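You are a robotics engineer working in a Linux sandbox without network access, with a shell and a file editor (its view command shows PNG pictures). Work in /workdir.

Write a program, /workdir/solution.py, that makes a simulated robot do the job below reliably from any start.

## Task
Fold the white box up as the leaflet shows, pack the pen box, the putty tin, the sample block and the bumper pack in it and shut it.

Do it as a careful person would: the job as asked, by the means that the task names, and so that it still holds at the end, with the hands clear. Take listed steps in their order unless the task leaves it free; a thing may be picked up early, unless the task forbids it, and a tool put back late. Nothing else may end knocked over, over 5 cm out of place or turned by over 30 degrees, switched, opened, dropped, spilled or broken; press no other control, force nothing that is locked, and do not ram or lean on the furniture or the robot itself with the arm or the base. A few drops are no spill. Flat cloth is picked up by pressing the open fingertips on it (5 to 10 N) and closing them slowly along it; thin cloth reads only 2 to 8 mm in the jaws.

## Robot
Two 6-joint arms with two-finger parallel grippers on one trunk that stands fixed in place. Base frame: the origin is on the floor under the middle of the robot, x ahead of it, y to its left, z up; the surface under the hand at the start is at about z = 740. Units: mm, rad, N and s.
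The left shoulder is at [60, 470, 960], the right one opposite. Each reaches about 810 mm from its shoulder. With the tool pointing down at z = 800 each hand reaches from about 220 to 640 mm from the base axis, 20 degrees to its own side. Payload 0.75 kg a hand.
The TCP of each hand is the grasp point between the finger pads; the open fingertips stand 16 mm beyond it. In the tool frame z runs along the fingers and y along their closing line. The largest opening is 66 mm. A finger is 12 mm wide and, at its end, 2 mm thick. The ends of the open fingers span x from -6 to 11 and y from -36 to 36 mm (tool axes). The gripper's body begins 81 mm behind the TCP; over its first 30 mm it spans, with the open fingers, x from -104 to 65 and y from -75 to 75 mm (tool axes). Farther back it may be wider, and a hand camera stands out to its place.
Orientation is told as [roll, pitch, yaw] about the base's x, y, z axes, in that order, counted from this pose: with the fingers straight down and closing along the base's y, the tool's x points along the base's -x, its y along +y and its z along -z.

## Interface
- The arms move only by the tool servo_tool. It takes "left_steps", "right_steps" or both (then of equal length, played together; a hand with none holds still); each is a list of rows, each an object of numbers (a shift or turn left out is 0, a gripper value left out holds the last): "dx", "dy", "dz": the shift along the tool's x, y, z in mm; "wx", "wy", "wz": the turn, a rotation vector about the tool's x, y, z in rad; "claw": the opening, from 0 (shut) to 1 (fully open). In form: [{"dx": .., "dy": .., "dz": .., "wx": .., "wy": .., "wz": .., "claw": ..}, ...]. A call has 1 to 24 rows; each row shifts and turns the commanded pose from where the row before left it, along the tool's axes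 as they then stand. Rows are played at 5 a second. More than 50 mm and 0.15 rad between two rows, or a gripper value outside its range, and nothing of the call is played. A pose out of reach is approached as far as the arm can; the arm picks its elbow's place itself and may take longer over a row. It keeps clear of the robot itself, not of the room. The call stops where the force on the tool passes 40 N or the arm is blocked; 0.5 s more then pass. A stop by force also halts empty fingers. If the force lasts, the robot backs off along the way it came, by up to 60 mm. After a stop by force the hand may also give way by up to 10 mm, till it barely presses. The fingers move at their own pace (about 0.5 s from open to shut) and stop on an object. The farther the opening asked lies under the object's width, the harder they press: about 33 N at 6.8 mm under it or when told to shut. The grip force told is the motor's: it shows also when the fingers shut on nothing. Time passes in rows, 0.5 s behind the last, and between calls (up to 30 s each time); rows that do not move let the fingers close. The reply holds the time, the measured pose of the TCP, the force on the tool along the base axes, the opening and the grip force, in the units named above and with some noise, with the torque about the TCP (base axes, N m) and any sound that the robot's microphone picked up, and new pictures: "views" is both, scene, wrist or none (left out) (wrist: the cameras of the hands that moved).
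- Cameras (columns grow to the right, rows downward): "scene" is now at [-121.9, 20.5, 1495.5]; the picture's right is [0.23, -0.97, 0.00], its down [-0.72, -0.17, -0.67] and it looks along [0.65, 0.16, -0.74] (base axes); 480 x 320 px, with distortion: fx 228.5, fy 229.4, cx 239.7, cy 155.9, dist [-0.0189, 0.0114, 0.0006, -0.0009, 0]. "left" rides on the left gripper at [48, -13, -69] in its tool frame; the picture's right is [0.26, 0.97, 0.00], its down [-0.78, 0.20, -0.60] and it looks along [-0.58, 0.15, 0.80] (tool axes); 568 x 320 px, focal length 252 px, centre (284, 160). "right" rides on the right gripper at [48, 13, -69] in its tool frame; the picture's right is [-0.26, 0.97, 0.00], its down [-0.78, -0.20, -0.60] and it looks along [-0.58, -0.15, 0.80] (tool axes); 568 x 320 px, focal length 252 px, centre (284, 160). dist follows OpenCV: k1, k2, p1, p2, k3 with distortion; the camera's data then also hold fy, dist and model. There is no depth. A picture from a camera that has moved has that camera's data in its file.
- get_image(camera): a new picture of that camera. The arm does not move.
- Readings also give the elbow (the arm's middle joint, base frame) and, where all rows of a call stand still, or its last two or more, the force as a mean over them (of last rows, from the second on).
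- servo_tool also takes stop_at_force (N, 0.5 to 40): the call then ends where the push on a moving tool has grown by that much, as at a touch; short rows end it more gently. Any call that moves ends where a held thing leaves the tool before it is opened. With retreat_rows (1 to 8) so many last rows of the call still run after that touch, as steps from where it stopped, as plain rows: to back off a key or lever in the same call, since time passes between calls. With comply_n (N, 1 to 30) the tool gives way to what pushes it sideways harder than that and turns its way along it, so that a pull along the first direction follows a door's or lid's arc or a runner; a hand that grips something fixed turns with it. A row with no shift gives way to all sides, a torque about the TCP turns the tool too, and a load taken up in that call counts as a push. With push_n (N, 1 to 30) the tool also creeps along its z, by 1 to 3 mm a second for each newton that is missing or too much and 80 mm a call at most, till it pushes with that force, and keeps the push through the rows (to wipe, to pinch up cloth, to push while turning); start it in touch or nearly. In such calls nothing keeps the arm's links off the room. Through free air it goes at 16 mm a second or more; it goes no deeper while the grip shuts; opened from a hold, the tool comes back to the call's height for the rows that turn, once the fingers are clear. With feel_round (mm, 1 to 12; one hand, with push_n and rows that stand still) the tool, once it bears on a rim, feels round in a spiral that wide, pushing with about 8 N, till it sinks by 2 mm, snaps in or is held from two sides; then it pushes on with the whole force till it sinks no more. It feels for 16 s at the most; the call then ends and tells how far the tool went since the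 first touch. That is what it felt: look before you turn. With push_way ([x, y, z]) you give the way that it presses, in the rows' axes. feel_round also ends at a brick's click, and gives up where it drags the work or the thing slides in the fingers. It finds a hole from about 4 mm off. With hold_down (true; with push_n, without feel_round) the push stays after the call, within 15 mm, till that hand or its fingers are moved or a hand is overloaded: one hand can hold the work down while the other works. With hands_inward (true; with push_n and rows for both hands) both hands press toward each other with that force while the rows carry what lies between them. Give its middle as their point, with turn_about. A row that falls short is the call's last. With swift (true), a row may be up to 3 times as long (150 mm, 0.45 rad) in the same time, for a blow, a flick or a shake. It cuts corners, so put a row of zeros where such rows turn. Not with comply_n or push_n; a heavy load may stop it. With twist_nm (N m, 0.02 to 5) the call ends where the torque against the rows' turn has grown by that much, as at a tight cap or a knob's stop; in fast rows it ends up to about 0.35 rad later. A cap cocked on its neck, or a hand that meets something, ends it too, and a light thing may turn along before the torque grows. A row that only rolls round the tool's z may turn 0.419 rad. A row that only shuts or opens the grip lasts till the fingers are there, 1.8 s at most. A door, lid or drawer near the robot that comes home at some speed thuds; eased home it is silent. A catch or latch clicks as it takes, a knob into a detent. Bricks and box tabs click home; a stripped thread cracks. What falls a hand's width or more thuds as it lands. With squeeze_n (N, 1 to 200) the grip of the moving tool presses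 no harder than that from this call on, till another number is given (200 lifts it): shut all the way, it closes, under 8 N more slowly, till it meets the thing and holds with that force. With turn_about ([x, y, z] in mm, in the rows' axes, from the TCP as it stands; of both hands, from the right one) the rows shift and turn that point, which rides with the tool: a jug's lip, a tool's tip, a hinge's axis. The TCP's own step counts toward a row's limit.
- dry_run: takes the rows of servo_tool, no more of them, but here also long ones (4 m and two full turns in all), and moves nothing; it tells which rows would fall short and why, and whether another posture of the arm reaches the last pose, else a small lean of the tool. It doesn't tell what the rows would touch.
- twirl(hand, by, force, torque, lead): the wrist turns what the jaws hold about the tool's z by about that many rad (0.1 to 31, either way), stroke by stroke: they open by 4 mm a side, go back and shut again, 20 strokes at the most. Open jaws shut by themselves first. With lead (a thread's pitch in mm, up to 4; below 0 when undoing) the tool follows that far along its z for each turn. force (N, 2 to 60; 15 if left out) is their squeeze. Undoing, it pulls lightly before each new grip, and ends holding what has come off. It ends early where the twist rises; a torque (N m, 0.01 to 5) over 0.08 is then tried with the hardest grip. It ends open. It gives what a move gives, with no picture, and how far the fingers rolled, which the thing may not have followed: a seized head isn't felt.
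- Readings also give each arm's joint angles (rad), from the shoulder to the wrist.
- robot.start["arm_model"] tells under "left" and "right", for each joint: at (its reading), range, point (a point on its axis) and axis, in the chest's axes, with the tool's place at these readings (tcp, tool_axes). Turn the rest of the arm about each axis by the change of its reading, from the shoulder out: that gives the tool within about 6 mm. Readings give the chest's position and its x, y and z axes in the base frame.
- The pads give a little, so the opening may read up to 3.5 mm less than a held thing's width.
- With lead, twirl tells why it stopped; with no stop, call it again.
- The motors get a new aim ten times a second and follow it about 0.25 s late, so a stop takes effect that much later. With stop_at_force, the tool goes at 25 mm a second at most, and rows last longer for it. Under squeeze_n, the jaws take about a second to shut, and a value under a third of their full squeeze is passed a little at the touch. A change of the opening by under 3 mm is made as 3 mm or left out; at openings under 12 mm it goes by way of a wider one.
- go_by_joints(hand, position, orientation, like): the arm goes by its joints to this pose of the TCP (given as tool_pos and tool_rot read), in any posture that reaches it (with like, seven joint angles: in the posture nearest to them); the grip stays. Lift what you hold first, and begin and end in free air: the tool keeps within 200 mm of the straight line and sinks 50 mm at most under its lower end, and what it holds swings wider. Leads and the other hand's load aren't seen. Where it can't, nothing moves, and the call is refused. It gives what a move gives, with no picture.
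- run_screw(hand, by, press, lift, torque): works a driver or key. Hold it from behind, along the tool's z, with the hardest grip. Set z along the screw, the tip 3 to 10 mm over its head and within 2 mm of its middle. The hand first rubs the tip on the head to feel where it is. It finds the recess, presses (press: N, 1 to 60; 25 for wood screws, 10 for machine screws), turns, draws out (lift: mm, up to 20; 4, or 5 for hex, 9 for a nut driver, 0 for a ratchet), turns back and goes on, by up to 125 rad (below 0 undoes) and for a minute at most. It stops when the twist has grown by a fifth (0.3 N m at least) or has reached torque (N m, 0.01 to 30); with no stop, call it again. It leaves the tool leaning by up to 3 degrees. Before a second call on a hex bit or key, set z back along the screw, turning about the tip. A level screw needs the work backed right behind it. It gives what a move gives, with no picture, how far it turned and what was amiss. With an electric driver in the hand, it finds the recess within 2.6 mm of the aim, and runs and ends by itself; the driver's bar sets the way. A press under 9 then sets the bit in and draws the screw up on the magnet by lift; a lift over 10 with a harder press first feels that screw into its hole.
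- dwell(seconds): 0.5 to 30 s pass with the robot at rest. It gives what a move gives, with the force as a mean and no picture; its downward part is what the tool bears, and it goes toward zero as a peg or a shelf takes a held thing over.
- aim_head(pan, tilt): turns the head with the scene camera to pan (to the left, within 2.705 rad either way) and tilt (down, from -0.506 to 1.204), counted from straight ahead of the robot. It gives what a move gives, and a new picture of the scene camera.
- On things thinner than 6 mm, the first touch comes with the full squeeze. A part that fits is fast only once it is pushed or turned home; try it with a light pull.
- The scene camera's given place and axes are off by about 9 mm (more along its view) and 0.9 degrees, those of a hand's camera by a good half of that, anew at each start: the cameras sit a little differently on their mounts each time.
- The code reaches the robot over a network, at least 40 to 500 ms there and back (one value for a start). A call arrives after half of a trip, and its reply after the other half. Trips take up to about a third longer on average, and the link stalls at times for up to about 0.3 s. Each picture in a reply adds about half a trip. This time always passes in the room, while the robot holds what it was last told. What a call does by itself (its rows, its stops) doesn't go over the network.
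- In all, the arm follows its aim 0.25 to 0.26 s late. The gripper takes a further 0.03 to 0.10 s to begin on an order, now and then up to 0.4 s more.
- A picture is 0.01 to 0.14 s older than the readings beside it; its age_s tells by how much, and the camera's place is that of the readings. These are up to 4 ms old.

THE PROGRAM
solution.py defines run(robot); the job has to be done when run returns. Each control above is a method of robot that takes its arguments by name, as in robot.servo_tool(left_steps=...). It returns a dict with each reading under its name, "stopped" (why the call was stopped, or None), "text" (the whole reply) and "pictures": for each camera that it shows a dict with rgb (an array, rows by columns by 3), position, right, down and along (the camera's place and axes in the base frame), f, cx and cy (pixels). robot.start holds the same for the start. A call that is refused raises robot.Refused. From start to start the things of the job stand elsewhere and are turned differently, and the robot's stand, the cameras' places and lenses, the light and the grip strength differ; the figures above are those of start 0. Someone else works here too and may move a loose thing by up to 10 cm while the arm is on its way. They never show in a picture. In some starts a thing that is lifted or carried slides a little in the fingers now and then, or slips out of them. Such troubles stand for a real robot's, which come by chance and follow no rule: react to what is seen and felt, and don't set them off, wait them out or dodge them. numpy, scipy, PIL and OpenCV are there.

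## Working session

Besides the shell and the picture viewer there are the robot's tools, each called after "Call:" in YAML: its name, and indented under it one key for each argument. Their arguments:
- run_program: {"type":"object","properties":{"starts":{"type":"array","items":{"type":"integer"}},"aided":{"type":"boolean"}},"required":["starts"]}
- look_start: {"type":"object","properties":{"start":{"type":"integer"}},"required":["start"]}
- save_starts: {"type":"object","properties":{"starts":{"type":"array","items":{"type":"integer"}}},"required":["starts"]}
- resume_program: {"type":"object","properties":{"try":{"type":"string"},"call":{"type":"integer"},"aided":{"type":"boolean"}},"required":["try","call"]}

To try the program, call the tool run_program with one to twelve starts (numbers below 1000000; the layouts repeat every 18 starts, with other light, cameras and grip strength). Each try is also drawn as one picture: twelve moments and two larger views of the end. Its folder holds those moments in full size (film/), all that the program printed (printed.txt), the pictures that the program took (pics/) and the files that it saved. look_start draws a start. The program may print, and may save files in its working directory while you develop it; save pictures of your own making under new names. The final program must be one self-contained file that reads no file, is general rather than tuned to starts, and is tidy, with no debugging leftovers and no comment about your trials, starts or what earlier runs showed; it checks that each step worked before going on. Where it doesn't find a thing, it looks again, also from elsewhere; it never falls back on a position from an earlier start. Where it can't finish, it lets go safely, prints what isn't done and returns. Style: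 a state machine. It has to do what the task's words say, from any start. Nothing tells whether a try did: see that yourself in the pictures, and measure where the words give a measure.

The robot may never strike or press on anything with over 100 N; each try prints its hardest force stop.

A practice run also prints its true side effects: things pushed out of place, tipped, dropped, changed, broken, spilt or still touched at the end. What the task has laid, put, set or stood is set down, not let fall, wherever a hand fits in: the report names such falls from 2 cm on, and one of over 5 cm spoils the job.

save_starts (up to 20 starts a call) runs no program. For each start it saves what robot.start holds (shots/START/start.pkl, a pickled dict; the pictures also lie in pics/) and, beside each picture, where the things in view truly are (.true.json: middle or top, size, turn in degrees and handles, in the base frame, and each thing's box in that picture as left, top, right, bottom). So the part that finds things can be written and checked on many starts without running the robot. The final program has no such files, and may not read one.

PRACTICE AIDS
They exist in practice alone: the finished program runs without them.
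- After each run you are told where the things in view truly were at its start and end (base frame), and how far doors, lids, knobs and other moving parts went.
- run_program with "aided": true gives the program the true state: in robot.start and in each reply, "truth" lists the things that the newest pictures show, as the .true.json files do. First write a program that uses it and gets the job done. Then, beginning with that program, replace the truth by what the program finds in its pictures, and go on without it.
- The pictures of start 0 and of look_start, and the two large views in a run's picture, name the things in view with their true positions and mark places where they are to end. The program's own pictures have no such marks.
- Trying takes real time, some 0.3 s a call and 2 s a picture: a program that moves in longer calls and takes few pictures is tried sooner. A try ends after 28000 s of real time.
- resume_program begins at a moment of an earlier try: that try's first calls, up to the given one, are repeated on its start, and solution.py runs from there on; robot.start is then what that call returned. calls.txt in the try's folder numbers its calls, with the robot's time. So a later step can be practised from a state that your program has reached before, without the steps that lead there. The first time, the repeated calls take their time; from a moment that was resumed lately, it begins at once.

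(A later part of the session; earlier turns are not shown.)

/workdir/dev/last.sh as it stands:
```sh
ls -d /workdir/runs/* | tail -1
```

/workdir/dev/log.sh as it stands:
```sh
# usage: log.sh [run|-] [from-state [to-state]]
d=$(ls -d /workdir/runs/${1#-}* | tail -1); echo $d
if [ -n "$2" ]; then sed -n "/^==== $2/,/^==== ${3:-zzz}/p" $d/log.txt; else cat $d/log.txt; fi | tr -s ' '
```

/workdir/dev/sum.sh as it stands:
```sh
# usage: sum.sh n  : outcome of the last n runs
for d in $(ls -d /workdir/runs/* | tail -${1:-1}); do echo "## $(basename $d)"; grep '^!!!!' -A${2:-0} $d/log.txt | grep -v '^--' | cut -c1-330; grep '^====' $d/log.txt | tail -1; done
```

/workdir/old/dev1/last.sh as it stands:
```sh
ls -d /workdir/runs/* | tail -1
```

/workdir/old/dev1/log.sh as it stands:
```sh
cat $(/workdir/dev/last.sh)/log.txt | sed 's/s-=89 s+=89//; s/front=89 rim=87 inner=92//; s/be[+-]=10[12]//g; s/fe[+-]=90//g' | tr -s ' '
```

Call:
run_program:
  starts: [2,4,6,19]
  aided: true

```text
start 2: the program ran to its end; ended at 595 s after 304 calls; force stops 0; side effects: none; picture: runs/098_start2/film.png
truly, at the start (base frame, mm): white box middle [461.0, -139.0, 741.0], turned 22.0 degrees; pen box middle [647.0, 262.0, 750.0], turned 110.0 degrees; white box inside top [460.0, -137.0, 743.0], turned 22.0 degrees; putty tin middle [333.0, 274.0, 750.0], turned -8.0 degrees; sample block middle [372.0, -375.0, 749.0], turned 166.0 degrees; bumper pack middle [532.0, -437.0, 750.0], turned 135.0 degrees; white box lid middle [373.0, 82.0, 741.0], turned to 0.0 degrees (shut 90.0, open 0.0); white box left lid wing middle [273.0, 46.0, 741.0], turned to 0.0 degrees (shut 90.0, open 0.0); white box lid flap middle [332.0, 186.0, 741.0], turned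 to 0.0 degrees (shut 90.0, open 0.0); white box right lid wing middle [471.0, 124.0, 741.0], turned to 0.0 degrees (shut 90.0, open 0.0); white box back wall middle [416.0, -26.0, 741.0], turned to -0.0 degrees (shut 90.0, open 0.0); white box left back ear middle [308.0, -69.0, 741.0], turned to 0.0 degrees (shut 90.0, open 0.0); white box left front ear middle [398.0, -295.0, 741.0], turned to -0.0 degrees (shut 90.0, open 0.0); white box inner wall middle [525.0, -303.0, 741.0], turned to 0.0 degrees (shut 90.0, open 0.0); white box wall top middle [515.0, -277.0, 741.0], turned to -0.0 degrees (shut 90.0, open 0.0); white box front wall middle [505.0, -251.0, 741.0], turned to -0.0 degrees (shut 90.0, open 0.0)
truly, at the end (base frame, mm): white box middle [416.0, -14.0, 742.0], turned 0.0 degrees; pen box middle [603.0, 365.0, 750.0], turned 180.0 degrees; white box inside top [416.0, -12.0, 743.0], turned 0.0 degrees; putty tin middle [384.0, 488.0, 750.0], turned 121.0 degrees; sample block middle [372.0, -375.0, 749.0], turned 166.0 degrees; bumper pack middle [532.0, -437.0, 750.0], turned 135.0 degrees; white box wall top middle [417.0, -108.0, 792.0], turned to 69.9 degrees (shut 90.0, open 0.0); white box inner wall middle [417.0, -104.0, 769.0], turned to 108.3 degrees (shut 90.0, open 0.0); white box front wall middle [417.0, -111.0, 766.0], turned to 89.7 degrees (shut 90.0, open 0.0); white box left back ear middle [324.0, 106.0, 766.0], turned to -0.4 degrees (shut 90.0, open 0.0); white box left side middle [324.0, -14.0, 766.0], turned to 88.3 degrees (shut 90.0, open 0.0); white box right side middle [509.0, -14.0, 766.0], turned to 88.3 degrees (shut 90.0, open 0.0); white box back wall middle [416.0, 107.0, 741.0], turned to -0.0 degrees (shut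 90.0, open 0.0); white box right back ear middle [508.0, 107.0, 766.0], turned to 0.0 degrees (shut 90.0, open 0.0); white box lid middle [416.0, 223.0, 741.0], turned to -0.0 degrees (shut 90.0, open 0.0); white box left lid wing middle [309.0, 226.0, 742.0], turned to 0.2 degrees (shut 90.0, open 0.0)
truly, parts that move: white box lid turns from 90 (shut) to 0 (open) degrees: 0 at the start, 0 to 0.1 on the way, -0 at the end; white box left lid wing turns from 90 (shut) to 0 (open) degrees: 0 at the start, 0 to 0.2 on the way, 0.2 at the end; white box lid flap turns from 90 (shut) to 0 (open) degrees: 0 at the start, 0 to 0 on the way, 0 at the end; white box right lid wing turns from 90 (shut) to 0 (open) degrees: 0 at the start, 0 to 1.4 on the way, 1.3 at the end; white box back wall turns from 90 (shut) to 0 (open) degrees: -0 at the start, -2 to 12 on the way, -0 at the end; white box left back ear turns from 90 (shut) to 0 (open) degrees: 0 at the start, -0.4 to 0 on the way, -0.4 at the end; white box left front ear turns from 90 (shut) to 0 (open) degrees: -0 at the start, -0.8 to 133.6 on the way, 89.6 at the end; white box inner wall turns from 90 (shut) to 0 (open) degrees: 0 at the start, 0 to 109.1 on the way, 108.3 at the end

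start 4: the program ran to its end; ended at 854 s after 412 calls; force stops 1, the hardest at 48 N; side effects: kit box is still touched; kit box lid is still touched; kit box left dust is still touched; picture: runs/098_start4/film.png
truly, at the start (base frame, mm): white box middle [449.0, -6.0, 741.0], turned 16.0 degrees; pen box middle [472.0, 529.0, 750.0], turned -97.0 degrees; white box inside top [448.0, -4.0, 743.0], turned 16.0 degrees; putty tin middle [318.0, 403.0, 750.0], turned 50.0 degrees; sample block middle [463.0, -379.0, 749.0], turned 149.0 degrees; bumper pack middle [350.0, -279.0, 750.0], turned 130.0 degrees; white box left front ear middle [372.0, -156.0, 741.0], turned to -0.0 degrees (shut 90.0, open 0.0); white box front wall middle [483.0, -122.0, 741.0], turned to -0.0 degrees (shut 90.0, open 0.0); white box wall top middle [491.0, -149.0, 741.0], turned to -0.0 degrees (shut 90.0, open 0.0); white box inner wall middle [499.0, -175.0, 741.0], turned to 0.0 degrees (shut 90.0, open 0.0); white box left side middle [337.0, -39.0, 741.0], turned to 0.0 degrees (shut 90.0, open 0.0); white box right front ear middle [595.0, -91.0, 741.0], turned to -0.0 degrees (shut 90.0, open 0.0); white box left back ear middle [303.0, 77.0, 741.0], turned to 0.0 degrees (shut 90.0, open 0.0); white box right side middle [560.0, 27.0, 741.0], turned to 0.0 degrees (shut 90.0, open 0.0); white box left lid wing middle [279.0, 195.0, 741.0], turned to 0.0 degrees (shut 90.0, open 0.0); white box lid middle [382.0, 221.0, 741.0], turned to 0.0 degrees (shut 90.0, open 0.0)
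truly, at the end (base frame, mm): white box middle [416.0, -6.0, 742.0], turned 2.0 degrees; pen box middle [472.0, 529.0, 750.0], turned -97.0 degrees; white box inside top [416.0, -5.0, 743.0], turned 2.0 degrees; putty tin middle [376.0, 491.0, 750.0], turned 179.0 degrees; sample block middle [463.0, -379.0, 749.0], turned 149.0 degrees; bumper pack middle [384.0, -449.0, 750.0], turned 180.0 degrees; white box left lid wing middle [336.0, 231.0, 753.0], turned to 143.4 degrees (shut 90.0, open 0.0); white box inner wall middle [420.0, -96.0, 766.0], turned to 88.7 degrees (shut 90.0, open 0.0); white box front wall middle [420.0, -103.0, 766.0], turned to 89.4 degrees (shut 90.0, open 0.0); white box wall top middle [420.0, -100.0, 791.0], turned to 90.5 degrees (shut 90.0, open 0.0); white box lid middle [407.0, 231.0, 741.0], turned to 0.0 degrees (shut 90.0, open 0.0); white box lid flap middle [404.0, 332.0, 759.0], turned to 60.8 degrees (shut 90.0, open 0.0); white box right side middle [508.0, -3.0, 766.0], turned to 89.2 degrees (shut 90.0, open 0.0); white box left side middle [325.0, -10.0, 766.0], turned to 89.2 degrees (shut 90.0, open 0.0); white box right back ear middle [478.0, 84.0, 766.0], turned to 101.5 degrees (shut 90.0, open 0.0); white box left back ear middle [348.0, 79.0, 766.0], turned to 101.5 degrees (shut 90.0, open 0.0)
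truly, parts that move: white box left front ear turns from 90 (shut) to 0 (open) degrees: -0 at the start, -0 to 124 on the way, 89.6 at the end; white box front wall turns from 90 (shut) to 0 (open) degrees: -0 at the start, -0 to 90.5 on the way, 89.4 at the end; white box wall top turns from 90 (shut) to 0 (open) degrees: -0 at the start, -0.1 to 106.2 on the way, 90.5 at the end; white box inner wall turns from 90 (shut) to 0 (open) degrees: 0 at the start, 0 to 108.8 on the way, 88.7 at the end; white box left side turns from 90 (shut) to 0 (open) degrees: 0 at the start, 0 to 121.3 on the way, 89.2 at the end; white box right front ear turns from 90 (shut) to 0 (open) degrees: -0 at the start, -0 to 118.5 on the way, 89.6 at the end; white box left back ear turns from 90 (shut) to 0 (open) degrees: 0 at the start, -0.3 to 172 on the way, 101.5 at the end; white box right side turns from 90 (shut) to 0 (open) degrees: 0 at the start, 0 to 112.9 on the way, 89.2 at the end

start 6: the program ran to its end; ended at 1130 s after 605 calls; force stops 0; side effects: kit box lid is still touched; picture: runs/098_start6/film.png
truly, at the start (base frame, mm): white box middle [422.0, -147.0, 741.0], turned -15.0 degrees; pen box middle [421.0, 336.0, 750.0], turned -68.0 degrees; white box inside top [422.0, -146.0, 743.0], turned -15.0 degrees; putty tin middle [565.0, 374.0, 750.0], turned -80.0 degrees; sample block middle [498.0, -498.0, 749.0], turned -15.0 degrees; bumper pack middle [593.0, -427.0, 750.0], turned 138.0 degrees; white box front wall middle [391.0, -265.0, 741.0], turned to -0.0 degrees (shut 90.0, open 0.0); white box wall top middle [384.0, -292.0, 741.0], turned to -0.0 degrees (shut 90.0, open 0.0); white box left lid wing middle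 [380.0, 112.0, 741.0], turned to 0.0 degrees (shut 90.0, open 0.0); white box inner wall middle [377.0, -318.0, 741.0], turned to 0.0 degrees (shut 90.0, open 0.0); white box left front ear middle [279.0, -236.0, 741.0], turned to -0.0 degrees (shut 90.0, open 0.0); white box left back ear middle [340.0, -1.0, 741.0], turned to 0.0 degrees (shut 90.0, open 0.0); white box left side middle [309.0, -118.0, 741.0], turned to 0.0 degrees (shut 90.0, open 0.0); white box right front ear middle [503.0, -295.0, 741.0], turned to -0.0 degrees (shut 90.0, open 0.0); white box lid middle [482.0, 82.0, 741.0], turned to 0.0 degrees (shut 90.0, open 0.0); white box back wall middle [452.0, -30.0, 741.0], turned to -0.0 degrees (shut 90.0, open 0.0)
truly, at the end (base frame, mm): white box middle [395.0, -7.0, 741.0], turned 4.0 degrees; pen box middle [397.0, 58.0, 753.0], turned 3.0 degrees; white box back wall middle [389.0, 90.0, 766.0], turned to 89.7 degrees (shut 90.0, open 0.0); white box lid flap middle [401.0, -101.0, 819.0], turned to 60.2 degrees (shut 90.0, open 0.0); white box wall top middle [401.0, -100.0, 791.0], turned to 90.5 degrees (shut 90.0, open 0.0); white box front wall middle [401.0, -104.0, 766.0], turned to 89.4 degrees (shut 90.0, open 0.0); white box lid middle [394.0, 1.0, 812.0], turned to 76.6 degrees (shut 90.0, open 0.0); white box inner wall middle [401.0, -96.0, 766.0], turned to 88.6 degrees (shut 90.0, open 0.0); white box right back ear middle [453.0, 90.0, 766.0], turned to 90.4 degrees (shut 90.0, open 0.0); white box left back ear middle [325.0, 82.0, 766.0], turned to 90.2 degrees (shut 90.0, open 0.0); white box right lid wing middle [479.0, -1.0, 795.0], turned to 97.5 degrees (shut 90.0, open 0.0); white box left lid wing middle [309.0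, -12.0, 794.0], turned to 92.9 degrees (shut 90.0, open 0.0); white box left side middle [303.0, -13.0, 766.0], turned to 89.2 degrees (shut 90.0, open 0.0)
truly, parts that move: white box front wall turns from 90 (shut) to 0 (open) degrees: -0 at the start, -0 to 90.5 on the way, 89.4 at the end; white box wall top turns from 90 (shut) to 0 (open) degrees: -0 at the start, -0.1 to 104.7 on the way, 90.5 at the end; white box left lid wing turns from 90 (shut) to 0 (open) degrees: 0 at the start, 0 to 157.7 on the way, 92.9 at the end; white box inner wall turns from 90 (shut) to 0 (open) degrees: 0 at the start, 0 to 108.7 on the way, 88.6 at the end; white box left front ear turns from 90 (shut) to 0 (open) degrees: -0 at the start, -0.5 to 117.4 on the way, 89.6 at the end; white box left back ear turns from 90 (shut) to 0 (open) degrees: 0 at the start, -0.4 to 161.6 on the way, 90.2 at the end; white box left side turns from 90 (shut) to 0 (open) degrees: 0 at the start, 0 to 121 on the way, 89.2 at the end; white box right front ear turns from 90 (shut) to 0 (open) degrees: -0 at the start, -0 to 116.3 on the way, 89.6 at the end

start 19: the program ran to its end; ended at 494 s after 265 calls; force stops 0; side effects: kit box is still touched; kit box inner is still touched; picture: runs/098_start19/film.png
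truly, at the start (base frame, mm): white box middle [420.0, 46.0, 741.0], turned -162.0 degrees; pen box middle [524.0, 368.0, 750.0], turned 130.0 degrees; white box inside top [421.0, 45.0, 743.0], turned -162.0 degrees; putty tin middle [338.0, 470.0, 750.0], turned -164.0 degrees; sample block middle [397.0, -369.0, 749.0], turned 94.0 degrees; bumper pack middle [302.0, -355.0, 750.0], turned 57.0 degrees; white box front wall middle [384.0, 162.0, 741.0], turned to -0.0 degrees (shut 90.0, open 0.0); white box wall top middle [375.0, 188.0, 741.0], turned to -0.0 degrees (shut 90.0, open 0.0); white box inner wall middle [367.0, 215.0, 741.0], turned to 0.0 degrees (shut 90.0, open 0.0); white box right front ear middle [273.0, 128.0, 741.0], turned to -0.0 degrees (shut 90.0, open 0.0); white box left front ear middle [494.0, 198.0, 741.0], turned to -0.0 degrees (shut 90.0, open 0.0); white box right side middle [309.0, 11.0, 741.0], turned to 0.0 degrees (shut 90.0, open 0.0); white box left side middle [531.0, 81.0, 741.0], turned to 0.0 degrees (shut 90.0, open 0.0); white box right back ear middle [346.0, -104.0, 741.0], turned to 0.0 degrees (shut 90.0, open 0.0); white box back wall middle [457.0, -69.0, 741.0], turned to -0.0 degrees (shut 90.0, open 0.0); white box right lid wing middle [391.0, -215.0, 741.0], turned to 0.0 degrees (shut 90.0, open 0.0)
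truly, at the end (base frame, mm): white box middle [412.0, 8.0, 741.0], turned 179.0 degrees; pen box middle [524.0, 368.0, 750.0], turned 130.0 degrees; white box inside top [412.0, 7.0, 743.0], turned 179.0 degrees; putty tin middle [338.0, 470.0, 750.0], turned -164.0 degrees; sample block middle [383.0, -487.0, 749.0], turned 180.0 degrees; bumper pack middle [528.0, -427.0, 750.0], turned 0.0 degrees; white box right front ear middle [351.0, 103.0, 767.0], turned to 89.9 degrees (shut 90.0, open 0.0); white box front wall middle [414.0, 105.0, 766.0], turned to 89.7 degrees (shut 90.0, open 0.0); white box inner wall middle [413.0, 97.0, 769.0], turned to 106.9 degrees (shut 90.0, open 0.0); white box wall top middle [414.0, 102.0, 792.0], turned to 69.9 degrees (shut 90.0, open 0.0); white box left side middle [504.0, 6.0, 766.0], turned to 88.2 degrees (shut 90.0, open 0.0); white box right side middle [319.0, 10.0, 766.0], turned to 88.2 degrees (shut 90.0, open 0.0); white box left back ear middle [501.0, -114.0, 766.0], turned to 0.7 degrees (shut 90.0, open 0.0); white box back wall middle [409.0, -113.0, 741.0], turned to -0.0 degrees (shut 90.0, open 0.0); white box right back ear middle [317.0, -110.0, 766.0], turned to -0.3 degrees (shut 90.0, open 0.0); white box left lid wing middle [513.0, -234.0, 742.0], turned to 1.3 degrees (shut 90.0, open 0.0)
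truly, parts that move: white box front wall turns from 90 (shut) to 0 (open) degrees: -0 at the start, -0 to 90.5 on the way, 89.7 at the end; white box wall top turns from 90 (shut) to 0 (open) degrees: -0 at the start, -0.1 to 104.6 on the way, 69.9 at the end; white box inner wall turns from 90 (shut) to 0 (open) degrees: 0 at the start, 0 to 107 on the way, 106.9 at the end; white box right front ear turns from 90 (shut) to 0 (open) degrees: -0 at the start, -0.5 to 117.1 on the way, 89.9 at the end; white box left front ear turns from 90 (shut) to 0 (open) degrees: -0 at the start, -0 to 120.6 on the way, 89.9 at the end; white box right side turns from 90 (shut) to 0 (open) degrees: 0 at the start, 0 to 121.4 on the way, 88.2 at the end; white box left side turns from 90 (shut) to 0 (open) degrees: 0 at the start, 0 to 115.9 on the way, 88.2 at the end; white box right back ear turns from 90 (shut) to 0 (open) degrees: 0 at the start, -0.3 to 0 on the way, -0.3 at the end
```

```bash
cd /workdir; bash dev/sum.sh 4; F='s/ (sam|bum|pen|put)=\([^)]*\)//g'; bash dev/log.sh 098_start6 shut_lid | sed -E "$F" | cut -c1-150; bash dev/log.sh 098_start4 fold_wings | sed -E "$F" | cut -c1-190; for s in 2 19 6; do bash dev/log.sh 098_start$s roll_front lock_front | tail -21 | sed -E "$F" | cut -c1-150; done
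```

```text
## 098_start19
!!!! roll_front 262 Stopped('stopped in row 1 (left hand): the held thing left the tool; the commanded pose is now the measured one') ['roll_front:1447', 'follow:374', 'play:359'] fs=88 ns=88 ffe=90 nfe=90 front=90 rim=70 inner=107 B=(412,8,y179,t0)
==== roll_front call 197 t 389 fs=62 ns=66 ffe=69 nfe=68 fw=5 front=15 rim=61 inner=2 B=(414,13,y179,t0)
## 098_start2
!!!! lock_front 301 Trouble("the tabs haven't clicked home") ['lock_front:1474', 'require:995'] ns=88 fs=88 nfe=90 ffe=90 front=90 rim=70 inner=108 B=(416,-14,y0,t0)
==== lock_front call 288 t 570 ns=88 fs=88 nfe=90 ffe=90 front=90 rim=70 inner=108 B=(416,-14,y0,t0)
## 098_start4
!!!! fold_wings 409 Stopped('stopped in row 2 (left hand): the force on the tool passed its limit at 48 N (the readings are from after the stop); the commanded pose is now the measured one') ['fold_wings:1526', 'press_over:1161', 'follow:374'] ns=89 fs=89 nfe=90 ffe=90 nbe=102 fbe=102 nw=143 fw=62 front=89 rim=90 inner=89 back=2
==== fold_wings call 394 t 818 ns=89 fs=89 nfe=90 ffe=90 nbe=102 fbe=102 nw=61 fw=62 front=89 rim=90 inner=89 back=28 lid=13 flap=61 B=(416,-6,y2,t0)
## 098_start6
!!!! shut_lid 602 Trouble('the flap is not behind the front wall') ['shut_lid:1608', 'require:995'] ns=89 fs=89 nfe=90 ffe=90 nbe=90 fbe=90 nw=93 fw=98 front=89 rim=90 inner=89 back=90 lid=77 flap=60 B=(395,-7,y4,t0)
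==== shut_lid call 567 t 1088 ns=89 fs=89 nfe=90 ffe=90 nbe=95 fbe=101 nw=93 fw=98 front=89 rim=90 inner=89 back=41 lid=14 flap=60 B=(392,-2,y4,t0)
/workdir/runs/098_start6
==== shut_lid call 567 t 1088 ns=89 fs=89 nfe=90 ffe=90 nbe=95 fbe=101 nw=93 fw=98 front=89 rim=90 inner=89 back=41 lid=14 flap=60 B=(392,-2,y4,t0)
 568 R9 -3,-88,77 e-3,0,-1 F0,0,0 o66 g0 
 569 R4 -1,-90,54 e-1,-1,0 F1,0,2 o66 g0 
 570 R2 -2,-91,51 e-2,-2,-2 P0,0,-12 F-1,-1,16 o66 g0 
 571 L16 -2,249,44 e-2,0,-1 F0,0,1 o66 g0 [r F-2,-1,14] 
 572 L4 0,218,44 e0,-1,-1 F-2,1,1 o66 g0 
 573 L10 -1,114,89 e-1,0,1 P-1,1,1 F1,0,-2 o66 g0 back=80 lid=22
 574 L3 1,88,73 e1,1,2 F-2,3,2 o66 g0 back=91 lid=29
 575 L2 1,77,61 e1,-1,3 P1,-2,-2 F-2,3,5 o66 g0 lid=47
 576 L3 1,76,57 e1,2,1 P1,-2,-2 F0,2,0 o66 g0 nbe=96 lid=55
 577 R8 0,-132,73 e0,-1,0 F3,3,-2 o66 g0 [l F1,2,-1] lid=54 B=(392,-3,y4,t0)
 578 get_image B=(392,-4,y4,t0)
 580 get_image
 581 L3 3,72,56 e3,0,1 P1,-2,-3 F-3,3,2 o66 g0 lid=60 B=(393,-7,y4,t0)
 582 L3 2,71,53 e2,0,0 P0,-1,-2 F-2,4,3 o66 g0 lid=67
 583 get_image [l F-2,4,3] 
 585 get_image lid=68
 586 R10 0,-101,106 e0,0,-1 F-3,-2,0 o66 g0
 587 R1 -1,-97,99 e-1,-1,-1 F-2,-2,1 o66 g0 
 588 R1 1,-95,97 e1,0,3 P1,1,0 F-2,-2,1 o66 g0 flap=62
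 589 R1 1,-94,89 e1,-1,-1 P1,2,-2 F-3,-2,2 o66 g0 [l F-0,1,2] nbe=95 back=89 lid=72 flap=66
 590 R1 1,-91,85 e1,0,0 P1,2,-1 F-3,-3,2 o66 g0 fbe=98 back=87 lid=75 B=(393,-6,y4,t0)
 591 R1 2,-89,80 e2,-1,-1 P1,1,-1 F-3,-4,3 o66 g0 lid=76 flap=75 B=(394,-5,y4,t0)
 592 R1 3,-88,77 e3,-3,0 P0,1,0 F-2,-4,3 o66 g0 fbe=97 lid=77 flap=80
 593 R1 2,-85,73 e2,-3,-1 P0,2,-1 F-3,-6,3 o66 g0 [l F-2,4,2] nbe=91 fbe=91 back=86 lid=81 flap=83
 594 R1 2,-86,71 e2,-3,0 P0,3,-1 F-3,-7,3 o66 g0 nbe=89 fbe=89
 595 R1 0,-84,62 e0,0,-2 P0,4,-1 F1,-2,2 o66 g0 lid=76 flap=97
 596 R1 -3,-83,58 e-3,3,-1 P-1,2,1 F1,-1,0 o66 g0 
 597 R1 -2,-84,54 e-2,3,2 P-1,1,2 F1,-1,1 o66 g0 flap=92
 598 L3 1,69,55 e1,0,6 P-1,1,0 F-4,8,10 o66 g0 [r F0,-2,1] nbe=90 fbe=90 back=90 lid=71 flap=96 B=(395,-6,y4,t0)
 599 R7 0,-138,47 e0,-1,-1 F3,2,-2 o66 g0 lid=77 flap=60 B=(395,-7,y4,t0)
!!!! shut_lid 602 Trouble('the flap is not behind the front wall') ['shut_lid:1608', 'require:995'] ns=89 fs=89 nfe=90 ffe=90 nbe=90 fbe=90 nw=93 fw=9
/workdir/runs/098_start4
==== fold_wings call 394 t 818 ns=89 fs=89 nfe=90 ffe=90 nbe=102 fbe=102 nw=61 fw=62 front=89 rim=90 inner=89 back=28 lid=13 flap=61 B=(416,-6,y2,t0)
 best l press_over.stroke (25, 1) 1.0
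 395 L22 -86,213,158 e-1,1,-1 F0,0,0 o66 g0 
 396 L1 -86,213,157 e-1,1,-2 F0,1,0 o66 g0 
 397 L7 -85,228,107 e-1,0,0 F0,-1,1 o66 g0 
 398 L21 -77,259,3 e-2,2,-1 P0,0,-20 F0,-3,17 o66 g1 lid=0
 399 L9 -71,260,14 e-1,2,-2 P0,0,-20 F0,-2,17 o59 g0 nw=77
 400 L2 -69,260,16 e-3,4,-2 P0,0,-20 F-1,1,20 o53 g0 nw=86
 401 L2 -67,260,15 e-6,6,-3 P0,0,-20 F-4,3,22 o48 g0 nw=95
 402 L2 -64,260,15 e-9,7,-2 P0,0,-20 F-6,6,24 o42 g0 nw=105
 403 L1 -61,260,14 e-11,9,-3 P0,0,-20 F-7,6,24 o35 g0 nw=115
 404 L1 -59,259,11 e-15,10,-3 P0,0,-20 F-11,7,26 o28 g0 nw=125
 405 L1 -57,259,9 e-18,11,-3 P0,0,-20 F-9,10,29 o22 g0 nw=137
 406 L3 -54,256,7 e-19,9,-3 P0,0,-20 F-10,11,32 o17 g0 nw=156
 407 L1 -54,256,7 e-21,8,-2 P0,0,-20 F-15,10,33 o17 g0 
 408 dwell [l F-15,9,32] 
 409 L9 -57,256,9 e10,-1,-9 F-1,1,3 o21 g2 STOP stopped in row 2 (left hand): the force on the tool passed its limit at 48 N (the rea [r F-3,-3,5] nw=143
!!!! fold_wings 409 Stopped('stopped in row 2 (left hand): the force on the tool passed its limit at 48 N (the readings are from after the stop); the commanded pose is now the measured one')
 best l roll_front.poking.<lambda> (50, -30, -60) 0.46
 269 L21 59,-73,95 e-1,-1,-1 F-3,4,2 o0 g19 
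 270 L3 60,-74,79 e0,-2,3 F-4,4,3 o0 g19 rim=54 inner=1
 271 L1 59,-68,68 e-1,-3,0 P0,1,0 F1,-1,2 o0 g18 rim=64 inner=3
 272 L2 58,-61,58 e-2,-1,1 P-4,6,2 F1,-2,3 o0 g19 rim=74 inner=5
 273 L1 58,-60,47 e-2,-1,3 P-3,5,1 F-4,3,5 o0 g19 ns=89 fs=89 rim=88 inner=7
 274 L2 60,-63,38 e0,0,3 P0,1,-2 F-5,6,6 o0 g19 ns=90 fs=90 rim=97 inner=14
 275 L1 61,-66,30 e1,1,1 P2,-1,-3 F-5,6,7 o0 g19 rim=98 inner=29
 276 L1 61,-72,24 e1,0,0 P3,-3,-5 F-6,6,8 o0 g19 inner=45
 277 L1 61,-76,22 e1,1,1 P2,-2,-4 F-6,7,6 o0 g19 inner=54
 278 R5 -28,-77,3 e0,4,0 P0,0,-18 F3,4,16 o43 g6 [l F-6,7,6] inner=56 B=(418,-11,y0,t0)
 279 R4 -29,-85,2 e-1,5,0 P0,0,-18 F5,8,18 o25 g18 [l F-3,3,4] front=89 rim=96 inner=63 B=(418,-10,y0,t0)
 280 L6 58,-54,66 e-2,-3,0 F4,-4,-3 o0 g19 [r F4,8,16] rim=95 inner=65
 281 R1 -33,-92,2 e-4,-1,0 P0,0,-10 F2,4,4 o21 g19 ns=89 fs=89 rim=83 inner=83 B=(415,-15,y0,t0)
 282 R1 -32,-93,3 e-3,0,1 P0,0,-10 F3,3,4 o17 g17 ns=88 fs=88 rim=76 inner=93
 283 R1 -32,-97,2 e-4,-3,0 P0,0,-10 F-1,2,8 o10 g17 front=90 rim=70 inner=108
 284 R1 -32,-97,2 e-3,-3,0 P0,0,-10 F-1,2,6 o8 g24 rim=71 inner=109
 285 dwell [r F1,3,6] 
 286 R4 -28,-92,6 e0,2,4 F0,0,-2 o33 g0 rim=70 inner=108 B=(416,-14,y0,t0)
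 287 R7 -29,-94,62 e0,0,0 F-1,0,-2 o33 g0 
==== lock_front call 288 t 570 ns=88 fs=88 nfe=90 ffe=90 front=90 rim=70 inner=108 B=(416,-14,y0,t0)
 244 R1 -106,60,36 e0,0,0 P0,1,1 F-3,4,1 o0 g26 
 245 R1 -103,60,36 e-3,0,0 P0,1,1 F-4,5,2 o0 g26 ns=88 nfe=90
 246 R1 -100,59,36 e-4,-1,0 P1,0,1 F-4,6,3 o0 g26 ns=92
 247 R1 -100,59,36 e-4,-1,0 P1,0,0 F-7,7,5 o0 g26 [l F2,-3,28] 
 248 dwell [r F-7,-7,7] 
 249 R11 -111,59,70 e0,-1,-1 F-1,1,-2 o0 g26 [l F0,-0,30] ns=88
 best r roll_front.poking.<lambda> (50, -30, -60) 0.47
 250 R21 60,-73,95 e0,-1,-2 F-4,3,2 o0 g26 
 251 R3 61,-74,79 e1,-2,2 F-3,4,4 o0 g26 rim=55 inner=1
 252 R1 58,-67,67 e-2,-1,-2 P-2,3,1 F1,-2,2 o0 g26 rim=66 inner=3
 253 R2 58,-61,58 e-2,0,1 P-3,4,2 F1,-2,2 o0 g26 rim=74 inner=5
 254 R1 60,-61,48 e0,-1,3 P-1,2,0 F-5,3,5 o0 g25 fs=89 ns=89 rim=88 inner=7
 255 R1 62,-63,39 e2,0,4 P1,0,-2 F-5,6,6 o0 g26 [l F2,-1,27] fs=90 ns=90 rim=97 inner=14
 256 R1 62,-67,32 e2,1,3 P1,-2,-3 F-5,7,7 o0 g26 rim=98 inner=29
 257 R1 62,-72,26 e2,1,2 P2,-3,-5 F-5,7,7 o0 g26 inner=42
 258 R1 62,-76,22 e2,1,0 P3,-4,-5 F-4,6,7 o0 g25 [l F-1,1,30] inner=55
 259 L5 -30,-74,3 e-1,7,0 P0,0,-18 F2,7,18 o42 g6 inner=57 B=(412,8,y179,t0)
 260 L4 -30,-83,2 e-2,6,0 P0,0,-18 F3,5,17 o21 g8 [r F-4,-4,4] fs=89 ns=89 front=89 rim=81 inner=85 B=(413,7,y179,t0)
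 261 R7 60,-53,66 e0,-1,-1 F4,-3,-3 o0 g26 [l F2,-5,19] 
 262 L1 -31,-91,2 e-3,1,0 P0,0,-10 F-1,0,2 o16 g1 STOP stopped in row 1 (left hand): the held thing left the tool; the commanded pose is now fs=88 ns=
!!!! roll_front 262 Stopped('stopped in row 1 (left hand): the held thing left the tool; the commanded pose is now the measured one') ['roll_front:144
 274 L22 27,-20,219 e-1,1,1 F-3,4,0 o0 g25 
 275 L10 60,-71,99 e0,1,2 F-3,4,2 o0 g26 ffe=91
 276 L3 60,-72,80 e0,0,3 F-3,4,2 o0 g26 rim=53
 277 L1 60,-65,69 e0,0,1 P1,-2,-2 F1,-2,2 o0 g26 fs=88 rim=63 inner=2
 278 L2 61,-61,57 e1,-1,1 P2,-3,-2 F0,0,3 o0 g26 ffe=92 rim=74 inner=5
 279 L1 61,-61,48 e1,-2,4 P1,-2,-2 F-2,3,5 o0 g26 ns=89 fs=89 rim=84 inner=6
 280 L1 63,-63,40 e3,0,5 P1,-1,-2 F-3,5,6 o0 g26 ns=90 fs=90 ffe=91 rim=96 inner=10
 281 L1 63,-67,31 e3,1,3 P1,-2,-4 F-5,6,8 o0 g26 ffe=90 rim=98 inner=26
 282 L1 64,-71,26 e4,1,2 P1,-2,-5 F-4,6,8 o0 g26 inner=42
 283 L1 63,-76,23 e3,1,2 P0,-2,-5 F-2,6,7 o0 g26 inner=53
 284 R4 -29,-74,3 e-2,6,0 P0,0,-18 F1,5,19 o42 g6 [l F-1,5,6] inner=57 B=(396,3,y1,t0)
 285 R4 -29,-82,3 e-1,8,1 P0,0,-18 F0,6,19 o24 g17 [l F0,2,3] ns=89 fs=89 front=89 rim=89 inner=73 B=(397,3,y1,t0)
 286 L6 60,-52,67 e-1,0,1 F3,-3,-3 o0 g26 [r F0,6,20] rim=88 inner=74
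 287 R1 -30,-86,3 e-3,6,1 P0,0,-10 F2,5,5 o18 g9 ns=88 fs=88 rim=76 inner=93 B=(396,2,y1,t0)
 288 R1 -30,-87,3 e-3,6,1 P0,0,-10 F3,6,6 o15 g11 rim=72 inner=101
 289 R1 -30,-90,2 e-3,5,0 P0,0,-10 F1,5,7 o8 g24 front=90 rim=71 inner=109 B=(395,3,y1,t0)
 290 R1 -30,-89,2 e-3,5,0 P0,0,-10 F3,5,6 o8 g23 rim=72
 291 dwell [r F2,5,6] 
 292 R4 -27,-93,4 e0,2,2 F1,1,-2 o33 g0 ns=89 fs=89 rim=76 inner=103 B=(396,7,y1,t0)
 293 R7 -28,-94,60 e-1,0,-2 F1,1,-3 o33 g0 fs=88 rim=78 inner=101
==== lock_front call 294 t 573 ns=89 fs=88 nfe=90 ffe=90 front=90 rim=78 inner=101 B=(396,7,y1,t0)
```

```bash
cd /workdir; F='s/ (sam|bum|pen|put)=\([^)]*\)//g'; for s in 2 4 6; do bash dev/log.sh 098_start$s lock_front fold_back | sed -E "$F" | cut -c1-150; done; bash dev/log.sh 098_start4 roll_front lock_front | tail -12 | cut -c1-150;  bash dev/log.sh 098_start6 fold_wings pack | head -32 | cut -c1-120
```

```text
/workdir/runs/098_start2
==== lock_front call 288 t 570 ns=88 fs=88 nfe=90 ffe=90 front=90 rim=70 inner=108 B=(416,-14,y0,t0)
 289 L20 28,112,151 e-1,-2,3 F0,-1,-2 o66 g0 
 293 L17 -121,487,241 e0,-3,-2 F3,0,1 o66 g0 
 best r lock_front.stroke (10, 1) 1.0
 294 R16 -2,-89,70 e-2,0,-1 F-4,-4,1 o0 g18 
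 295 R2 -1,-88,56 e-1,1,0 F0,1,1 o0 g17 
 296 R4 -1,-90,52 e-1,-1,0 P0,0,-24 F0,1,27 o0 g18 
 297 R7 -1,-90,90 e-1,-1,-2 F0,0,-2 o0 g17 
 298 L16 -43,111,148 e0,0,2 F-3,3,-1 o66 g0 
!!!! lock_front 301 Trouble("the tabs haven't clicked home") ['lock_front:1474', 'require:995'] ns=88 fs=88 nfe=90 ffe=90 front=90 rim=70 inner=108 B=
/workdir/runs/098_start4
==== lock_front call 280 t 582 ns=89 fs=88 nfe=90 ffe=90 front=90 rim=78 inner=100 B=(419,-2,y1,t0)
 281 L20 31,113,148 e1,0,0 F1,0,-2 o66 g0 
 285 L17 -106,485,246 e1,-1,3 F2,0,2 o66 g0 
 best r lock_front.stroke (10, 1) 1.0
 286 R16 -1,-90,71 e-1,-1,0 F-3,-4,0 o0 g26 
 287 R2 0,-90,55 e0,-1,-1 F0,0,1 o0 g26 
 288 R4 0,-91,50 e0,-2,-2 P0,0,-24 F2,3,22 o0 g26 heard: click, click fs=89 rim=89 inner=90
 289 R1 0,-91,50 e0,-2,-2 P0,0,-29 F2,3,30 o0 g25 rim=90 inner=89
 290 R1 0,-91,50 e0,-2,-2 P0,0,-26 F0,1,24 o0 g26 
 291 R1 0,-91,50 e0,-2,-2 P0,0,-28 F3,1,28 o0 g26 
 292 R7 0,-89,92 e0,0,0 F0,0,-1 o0 g26 front=89
 293 L15 -42,110,146 e-1,-1,0 F-2,1,1 o66 g0 
==== fold_back_ears call 297 t 612 ns=89 fs=89 nfe=90 ffe=90 front=89 rim=90 inner=89 B=(419,-2,y1,t0)
/workdir/runs/098_start6
==== lock_front call 294 t 573 ns=89 fs=88 nfe=90 ffe=90 front=90 rim=78 inner=101 B=(396,7,y1,t0)
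 295 L20 33,111,149 e1,-2,1 F0,-1,-2 o66 g0 
 299 L18 -88,478,243 e-1,1,0 F2,0,2 o66 g0 
 best r lock_front.stroke (10, 1) 1.0
 300 R16 0,-89,70 e0,0,-1 F-3,-3,0 o0 g24 
 301 R2 0,-89,56 e0,0,0 F0,1,2 o0 g24 
 302 R4 -1,-91,49 e-1,-2,-3 P0,0,-24 F0,2,28 o0 g25 heard: click, click fs=89 rim=90 inner=89
 303 R7 0,-88,93 e0,1,1 F0,0,-2 o0 g25 front=89
 304 L15 -38,110,148 e0,-3,1 F-2,3,0 o66 g0 
==== fold_back_ears call 308 t 597 ns=89 fs=89 nfe=90 ffe=90 front=89 rim=90 inner=89 B=(396,7,y1,t0)
 269 L1 62,-75,23 e2,2,1 P2,-4,-5 F-5,7,7 o0 g24 inner=53
 270 R4 -30,-75,4 e-2,6,0 P0,0,-18 F4,7,16 o42 g6 [l F-4,4,6] inner=57 B=(419,-3,y1,t0)
 271 R4 -30,-83,3 e-2,7,1 P0,0,-18 F2,6,18 o24 g22 [l F-2,2,4] ns=89 fs=89 front=89 rim=90 inner=72 B=(420,-2,y1,t0)
 272 L7 61,-52,65 e1,0,-1 F3,-4,-3 o0 g24 [r F1,5,19] rim=87 inner=77 B=(420,-3,y1,t0)
 273 R1 -31,-87,3 e-3,4,1 P0,0,-10 F1,5,4 o17 g6 ns=88 fs=88 rim=75 inner=95 B=(419,-4,y1,t0)
 274 R1 -31,-90,3 e-3,3,1 P0,0,-10 F1,5,4 o13 g3 front=90 rim=70 inner=105 B=(418,-5,y1,t0)
 275 R1 -31,-91,3 e-2,3,1 P0,0,-10 F2,5,4 o8 g24 rim=71 inner=109 B=(418,-4,y1,t0)
 276 R1 -31,-92,3 e-3,3,1 P0,0,-10 F1,5,5 o8 g23 rim=72
 277 dwell [r F2,4,4] 
 278 R4 -25,-94,5 e3,0,3 F0,-1,-2 o33 g0 ns=89 fs=89 rim=77 inner=102 B=(419,-2,y1,t0)
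 279 R7 -28,-95,63 e0,0,1 F0,0,-3 o33 g0 fs=88 rim=78 inner=100
==== lock_front call 280 t 582 ns=89 fs=88 nfe=90 ffe=90 front=90 rim=78 inner=100 B=(419,-2,y1,t0)
/workdir/runs/098_start6
==== fold_wings call 405 t 785 ns=89 fs=89 nfe=90 ffe=90 nbe=95 fbe=101 nw=61 fw=61 front=89 rim=90 inner=89 back=26 lid
 best l press_over.stroke (25, 1) 1.0
 406 L16 -84,202,162 e1,0,-1 F1,0,2 o65 g0 
 407 L7 -85,223,111 e1,1,0 F0,-1,1 o65 g0 
 408 L21 -77,259,2 e-3,1,-2 P0,0,-20 F-1,-3,19 o66 g1 back=0 lid=0
 409 L9 -71,260,14 e-1,3,-3 P0,0,-20 F1,-2,16 o58 g0 nw=79
 410 L2 -69,261,15 e-2,5,-3 P0,0,-20 F-2,2,19 o53 g0 nw=87
 411 L2 -66,261,14 e-5,8,-4 P0,0,-20 F-3,4,21 o48 g0 nw=96
 412 L2 -63,261,14 e-7,10,-4 P0,0,-20 F-6,8,24 o41 g0 nw=106
 413 L1 -61,261,12 e-10,13,-4 P0,0,-20 F-7,8,25 o35 g0 nw=116 B=(393,1,y4,t0)
 414 L1 -60,261,10 e-15,15,-4 P0,0,-20 F-11,12,28 o28 g0 nw=125
 415 L1 -57,259,8 e-17,15,-4 P0,0,-20 F-8,15,29 o22 g0 nw=139
 416 L3 -53,254,6 e-17,11,-4 P0,0,-20 F-8,12,30 o17 g0 nw=157
 417 L1 -52,253,6 e-18,8,-3 P0,0,-20 F-10,9,29 o17 g0 nw=158
 418 dwell [l F-11,8,29] 
 419 L9 -65,255,19 e2,-3,1 F1,-1,-2 o55 g0 [r F-1,-0,30] nw=93 lid=2
 420 L8 -67,256,94 e0,-1,2 F-1,0,-2 o55 g0 lid=3
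 421 L6 25,220,194 e-2,-1,3 F0,2,-2 o66 g0 [r F0,0,27] 
 best l press_over.stroke (35, -1) 0.79
 425 L7 86,287,59 e1,0,-1 F1,0,2 o66 g0 
 426 L7 85,257,13 e0,-1,-1 F-3,1,2 o66 g0 
 427 L6 74,260,2 e0,2,-2 P0,0,-20 F4,-3,17 o65 g0 [r F3,3,25] fw=63 lid=0
 428 L9 69,259,15 e-1,1,-2 P0,0,-20 F3,0,21 o58 g0 fw=92
 429 L2 65,259,15 e-2,1,-3 P0,0,-20 F2,0,20 o54 g0 [r F0,1,29] fw=102
 430 L2 63,258,16 e-1,2,-2 P0,0,-20 F2,-1,20 o49 g0 fw=110
 431 L2 60,258,16 e0,2,-2 P0,0,-20 F5,-1,17 o43 g0 fw=118
 432 L1 58,259,14 e0,3,-3 P0,0,-20 F8,-3,16 o36 g0 fw=128
 433 L1 57,259,13 e3,3,-2 P0,0,-20 F9,-4,14 o31 g0 fw=137
 434 L1 51,261,10 e1,6,-3 P0,0,-20 F6,-3,16 o24 g0 fw=154
 435 L3 50,261,7 e0,8,-3 P0,0,-20 F1,3,23 o18 g0 [r F2,3,26] fw=165
 436 L1 50,261,7 e0,10,-3 P0,0,-20 F-4,8,30 o19 g0 
```

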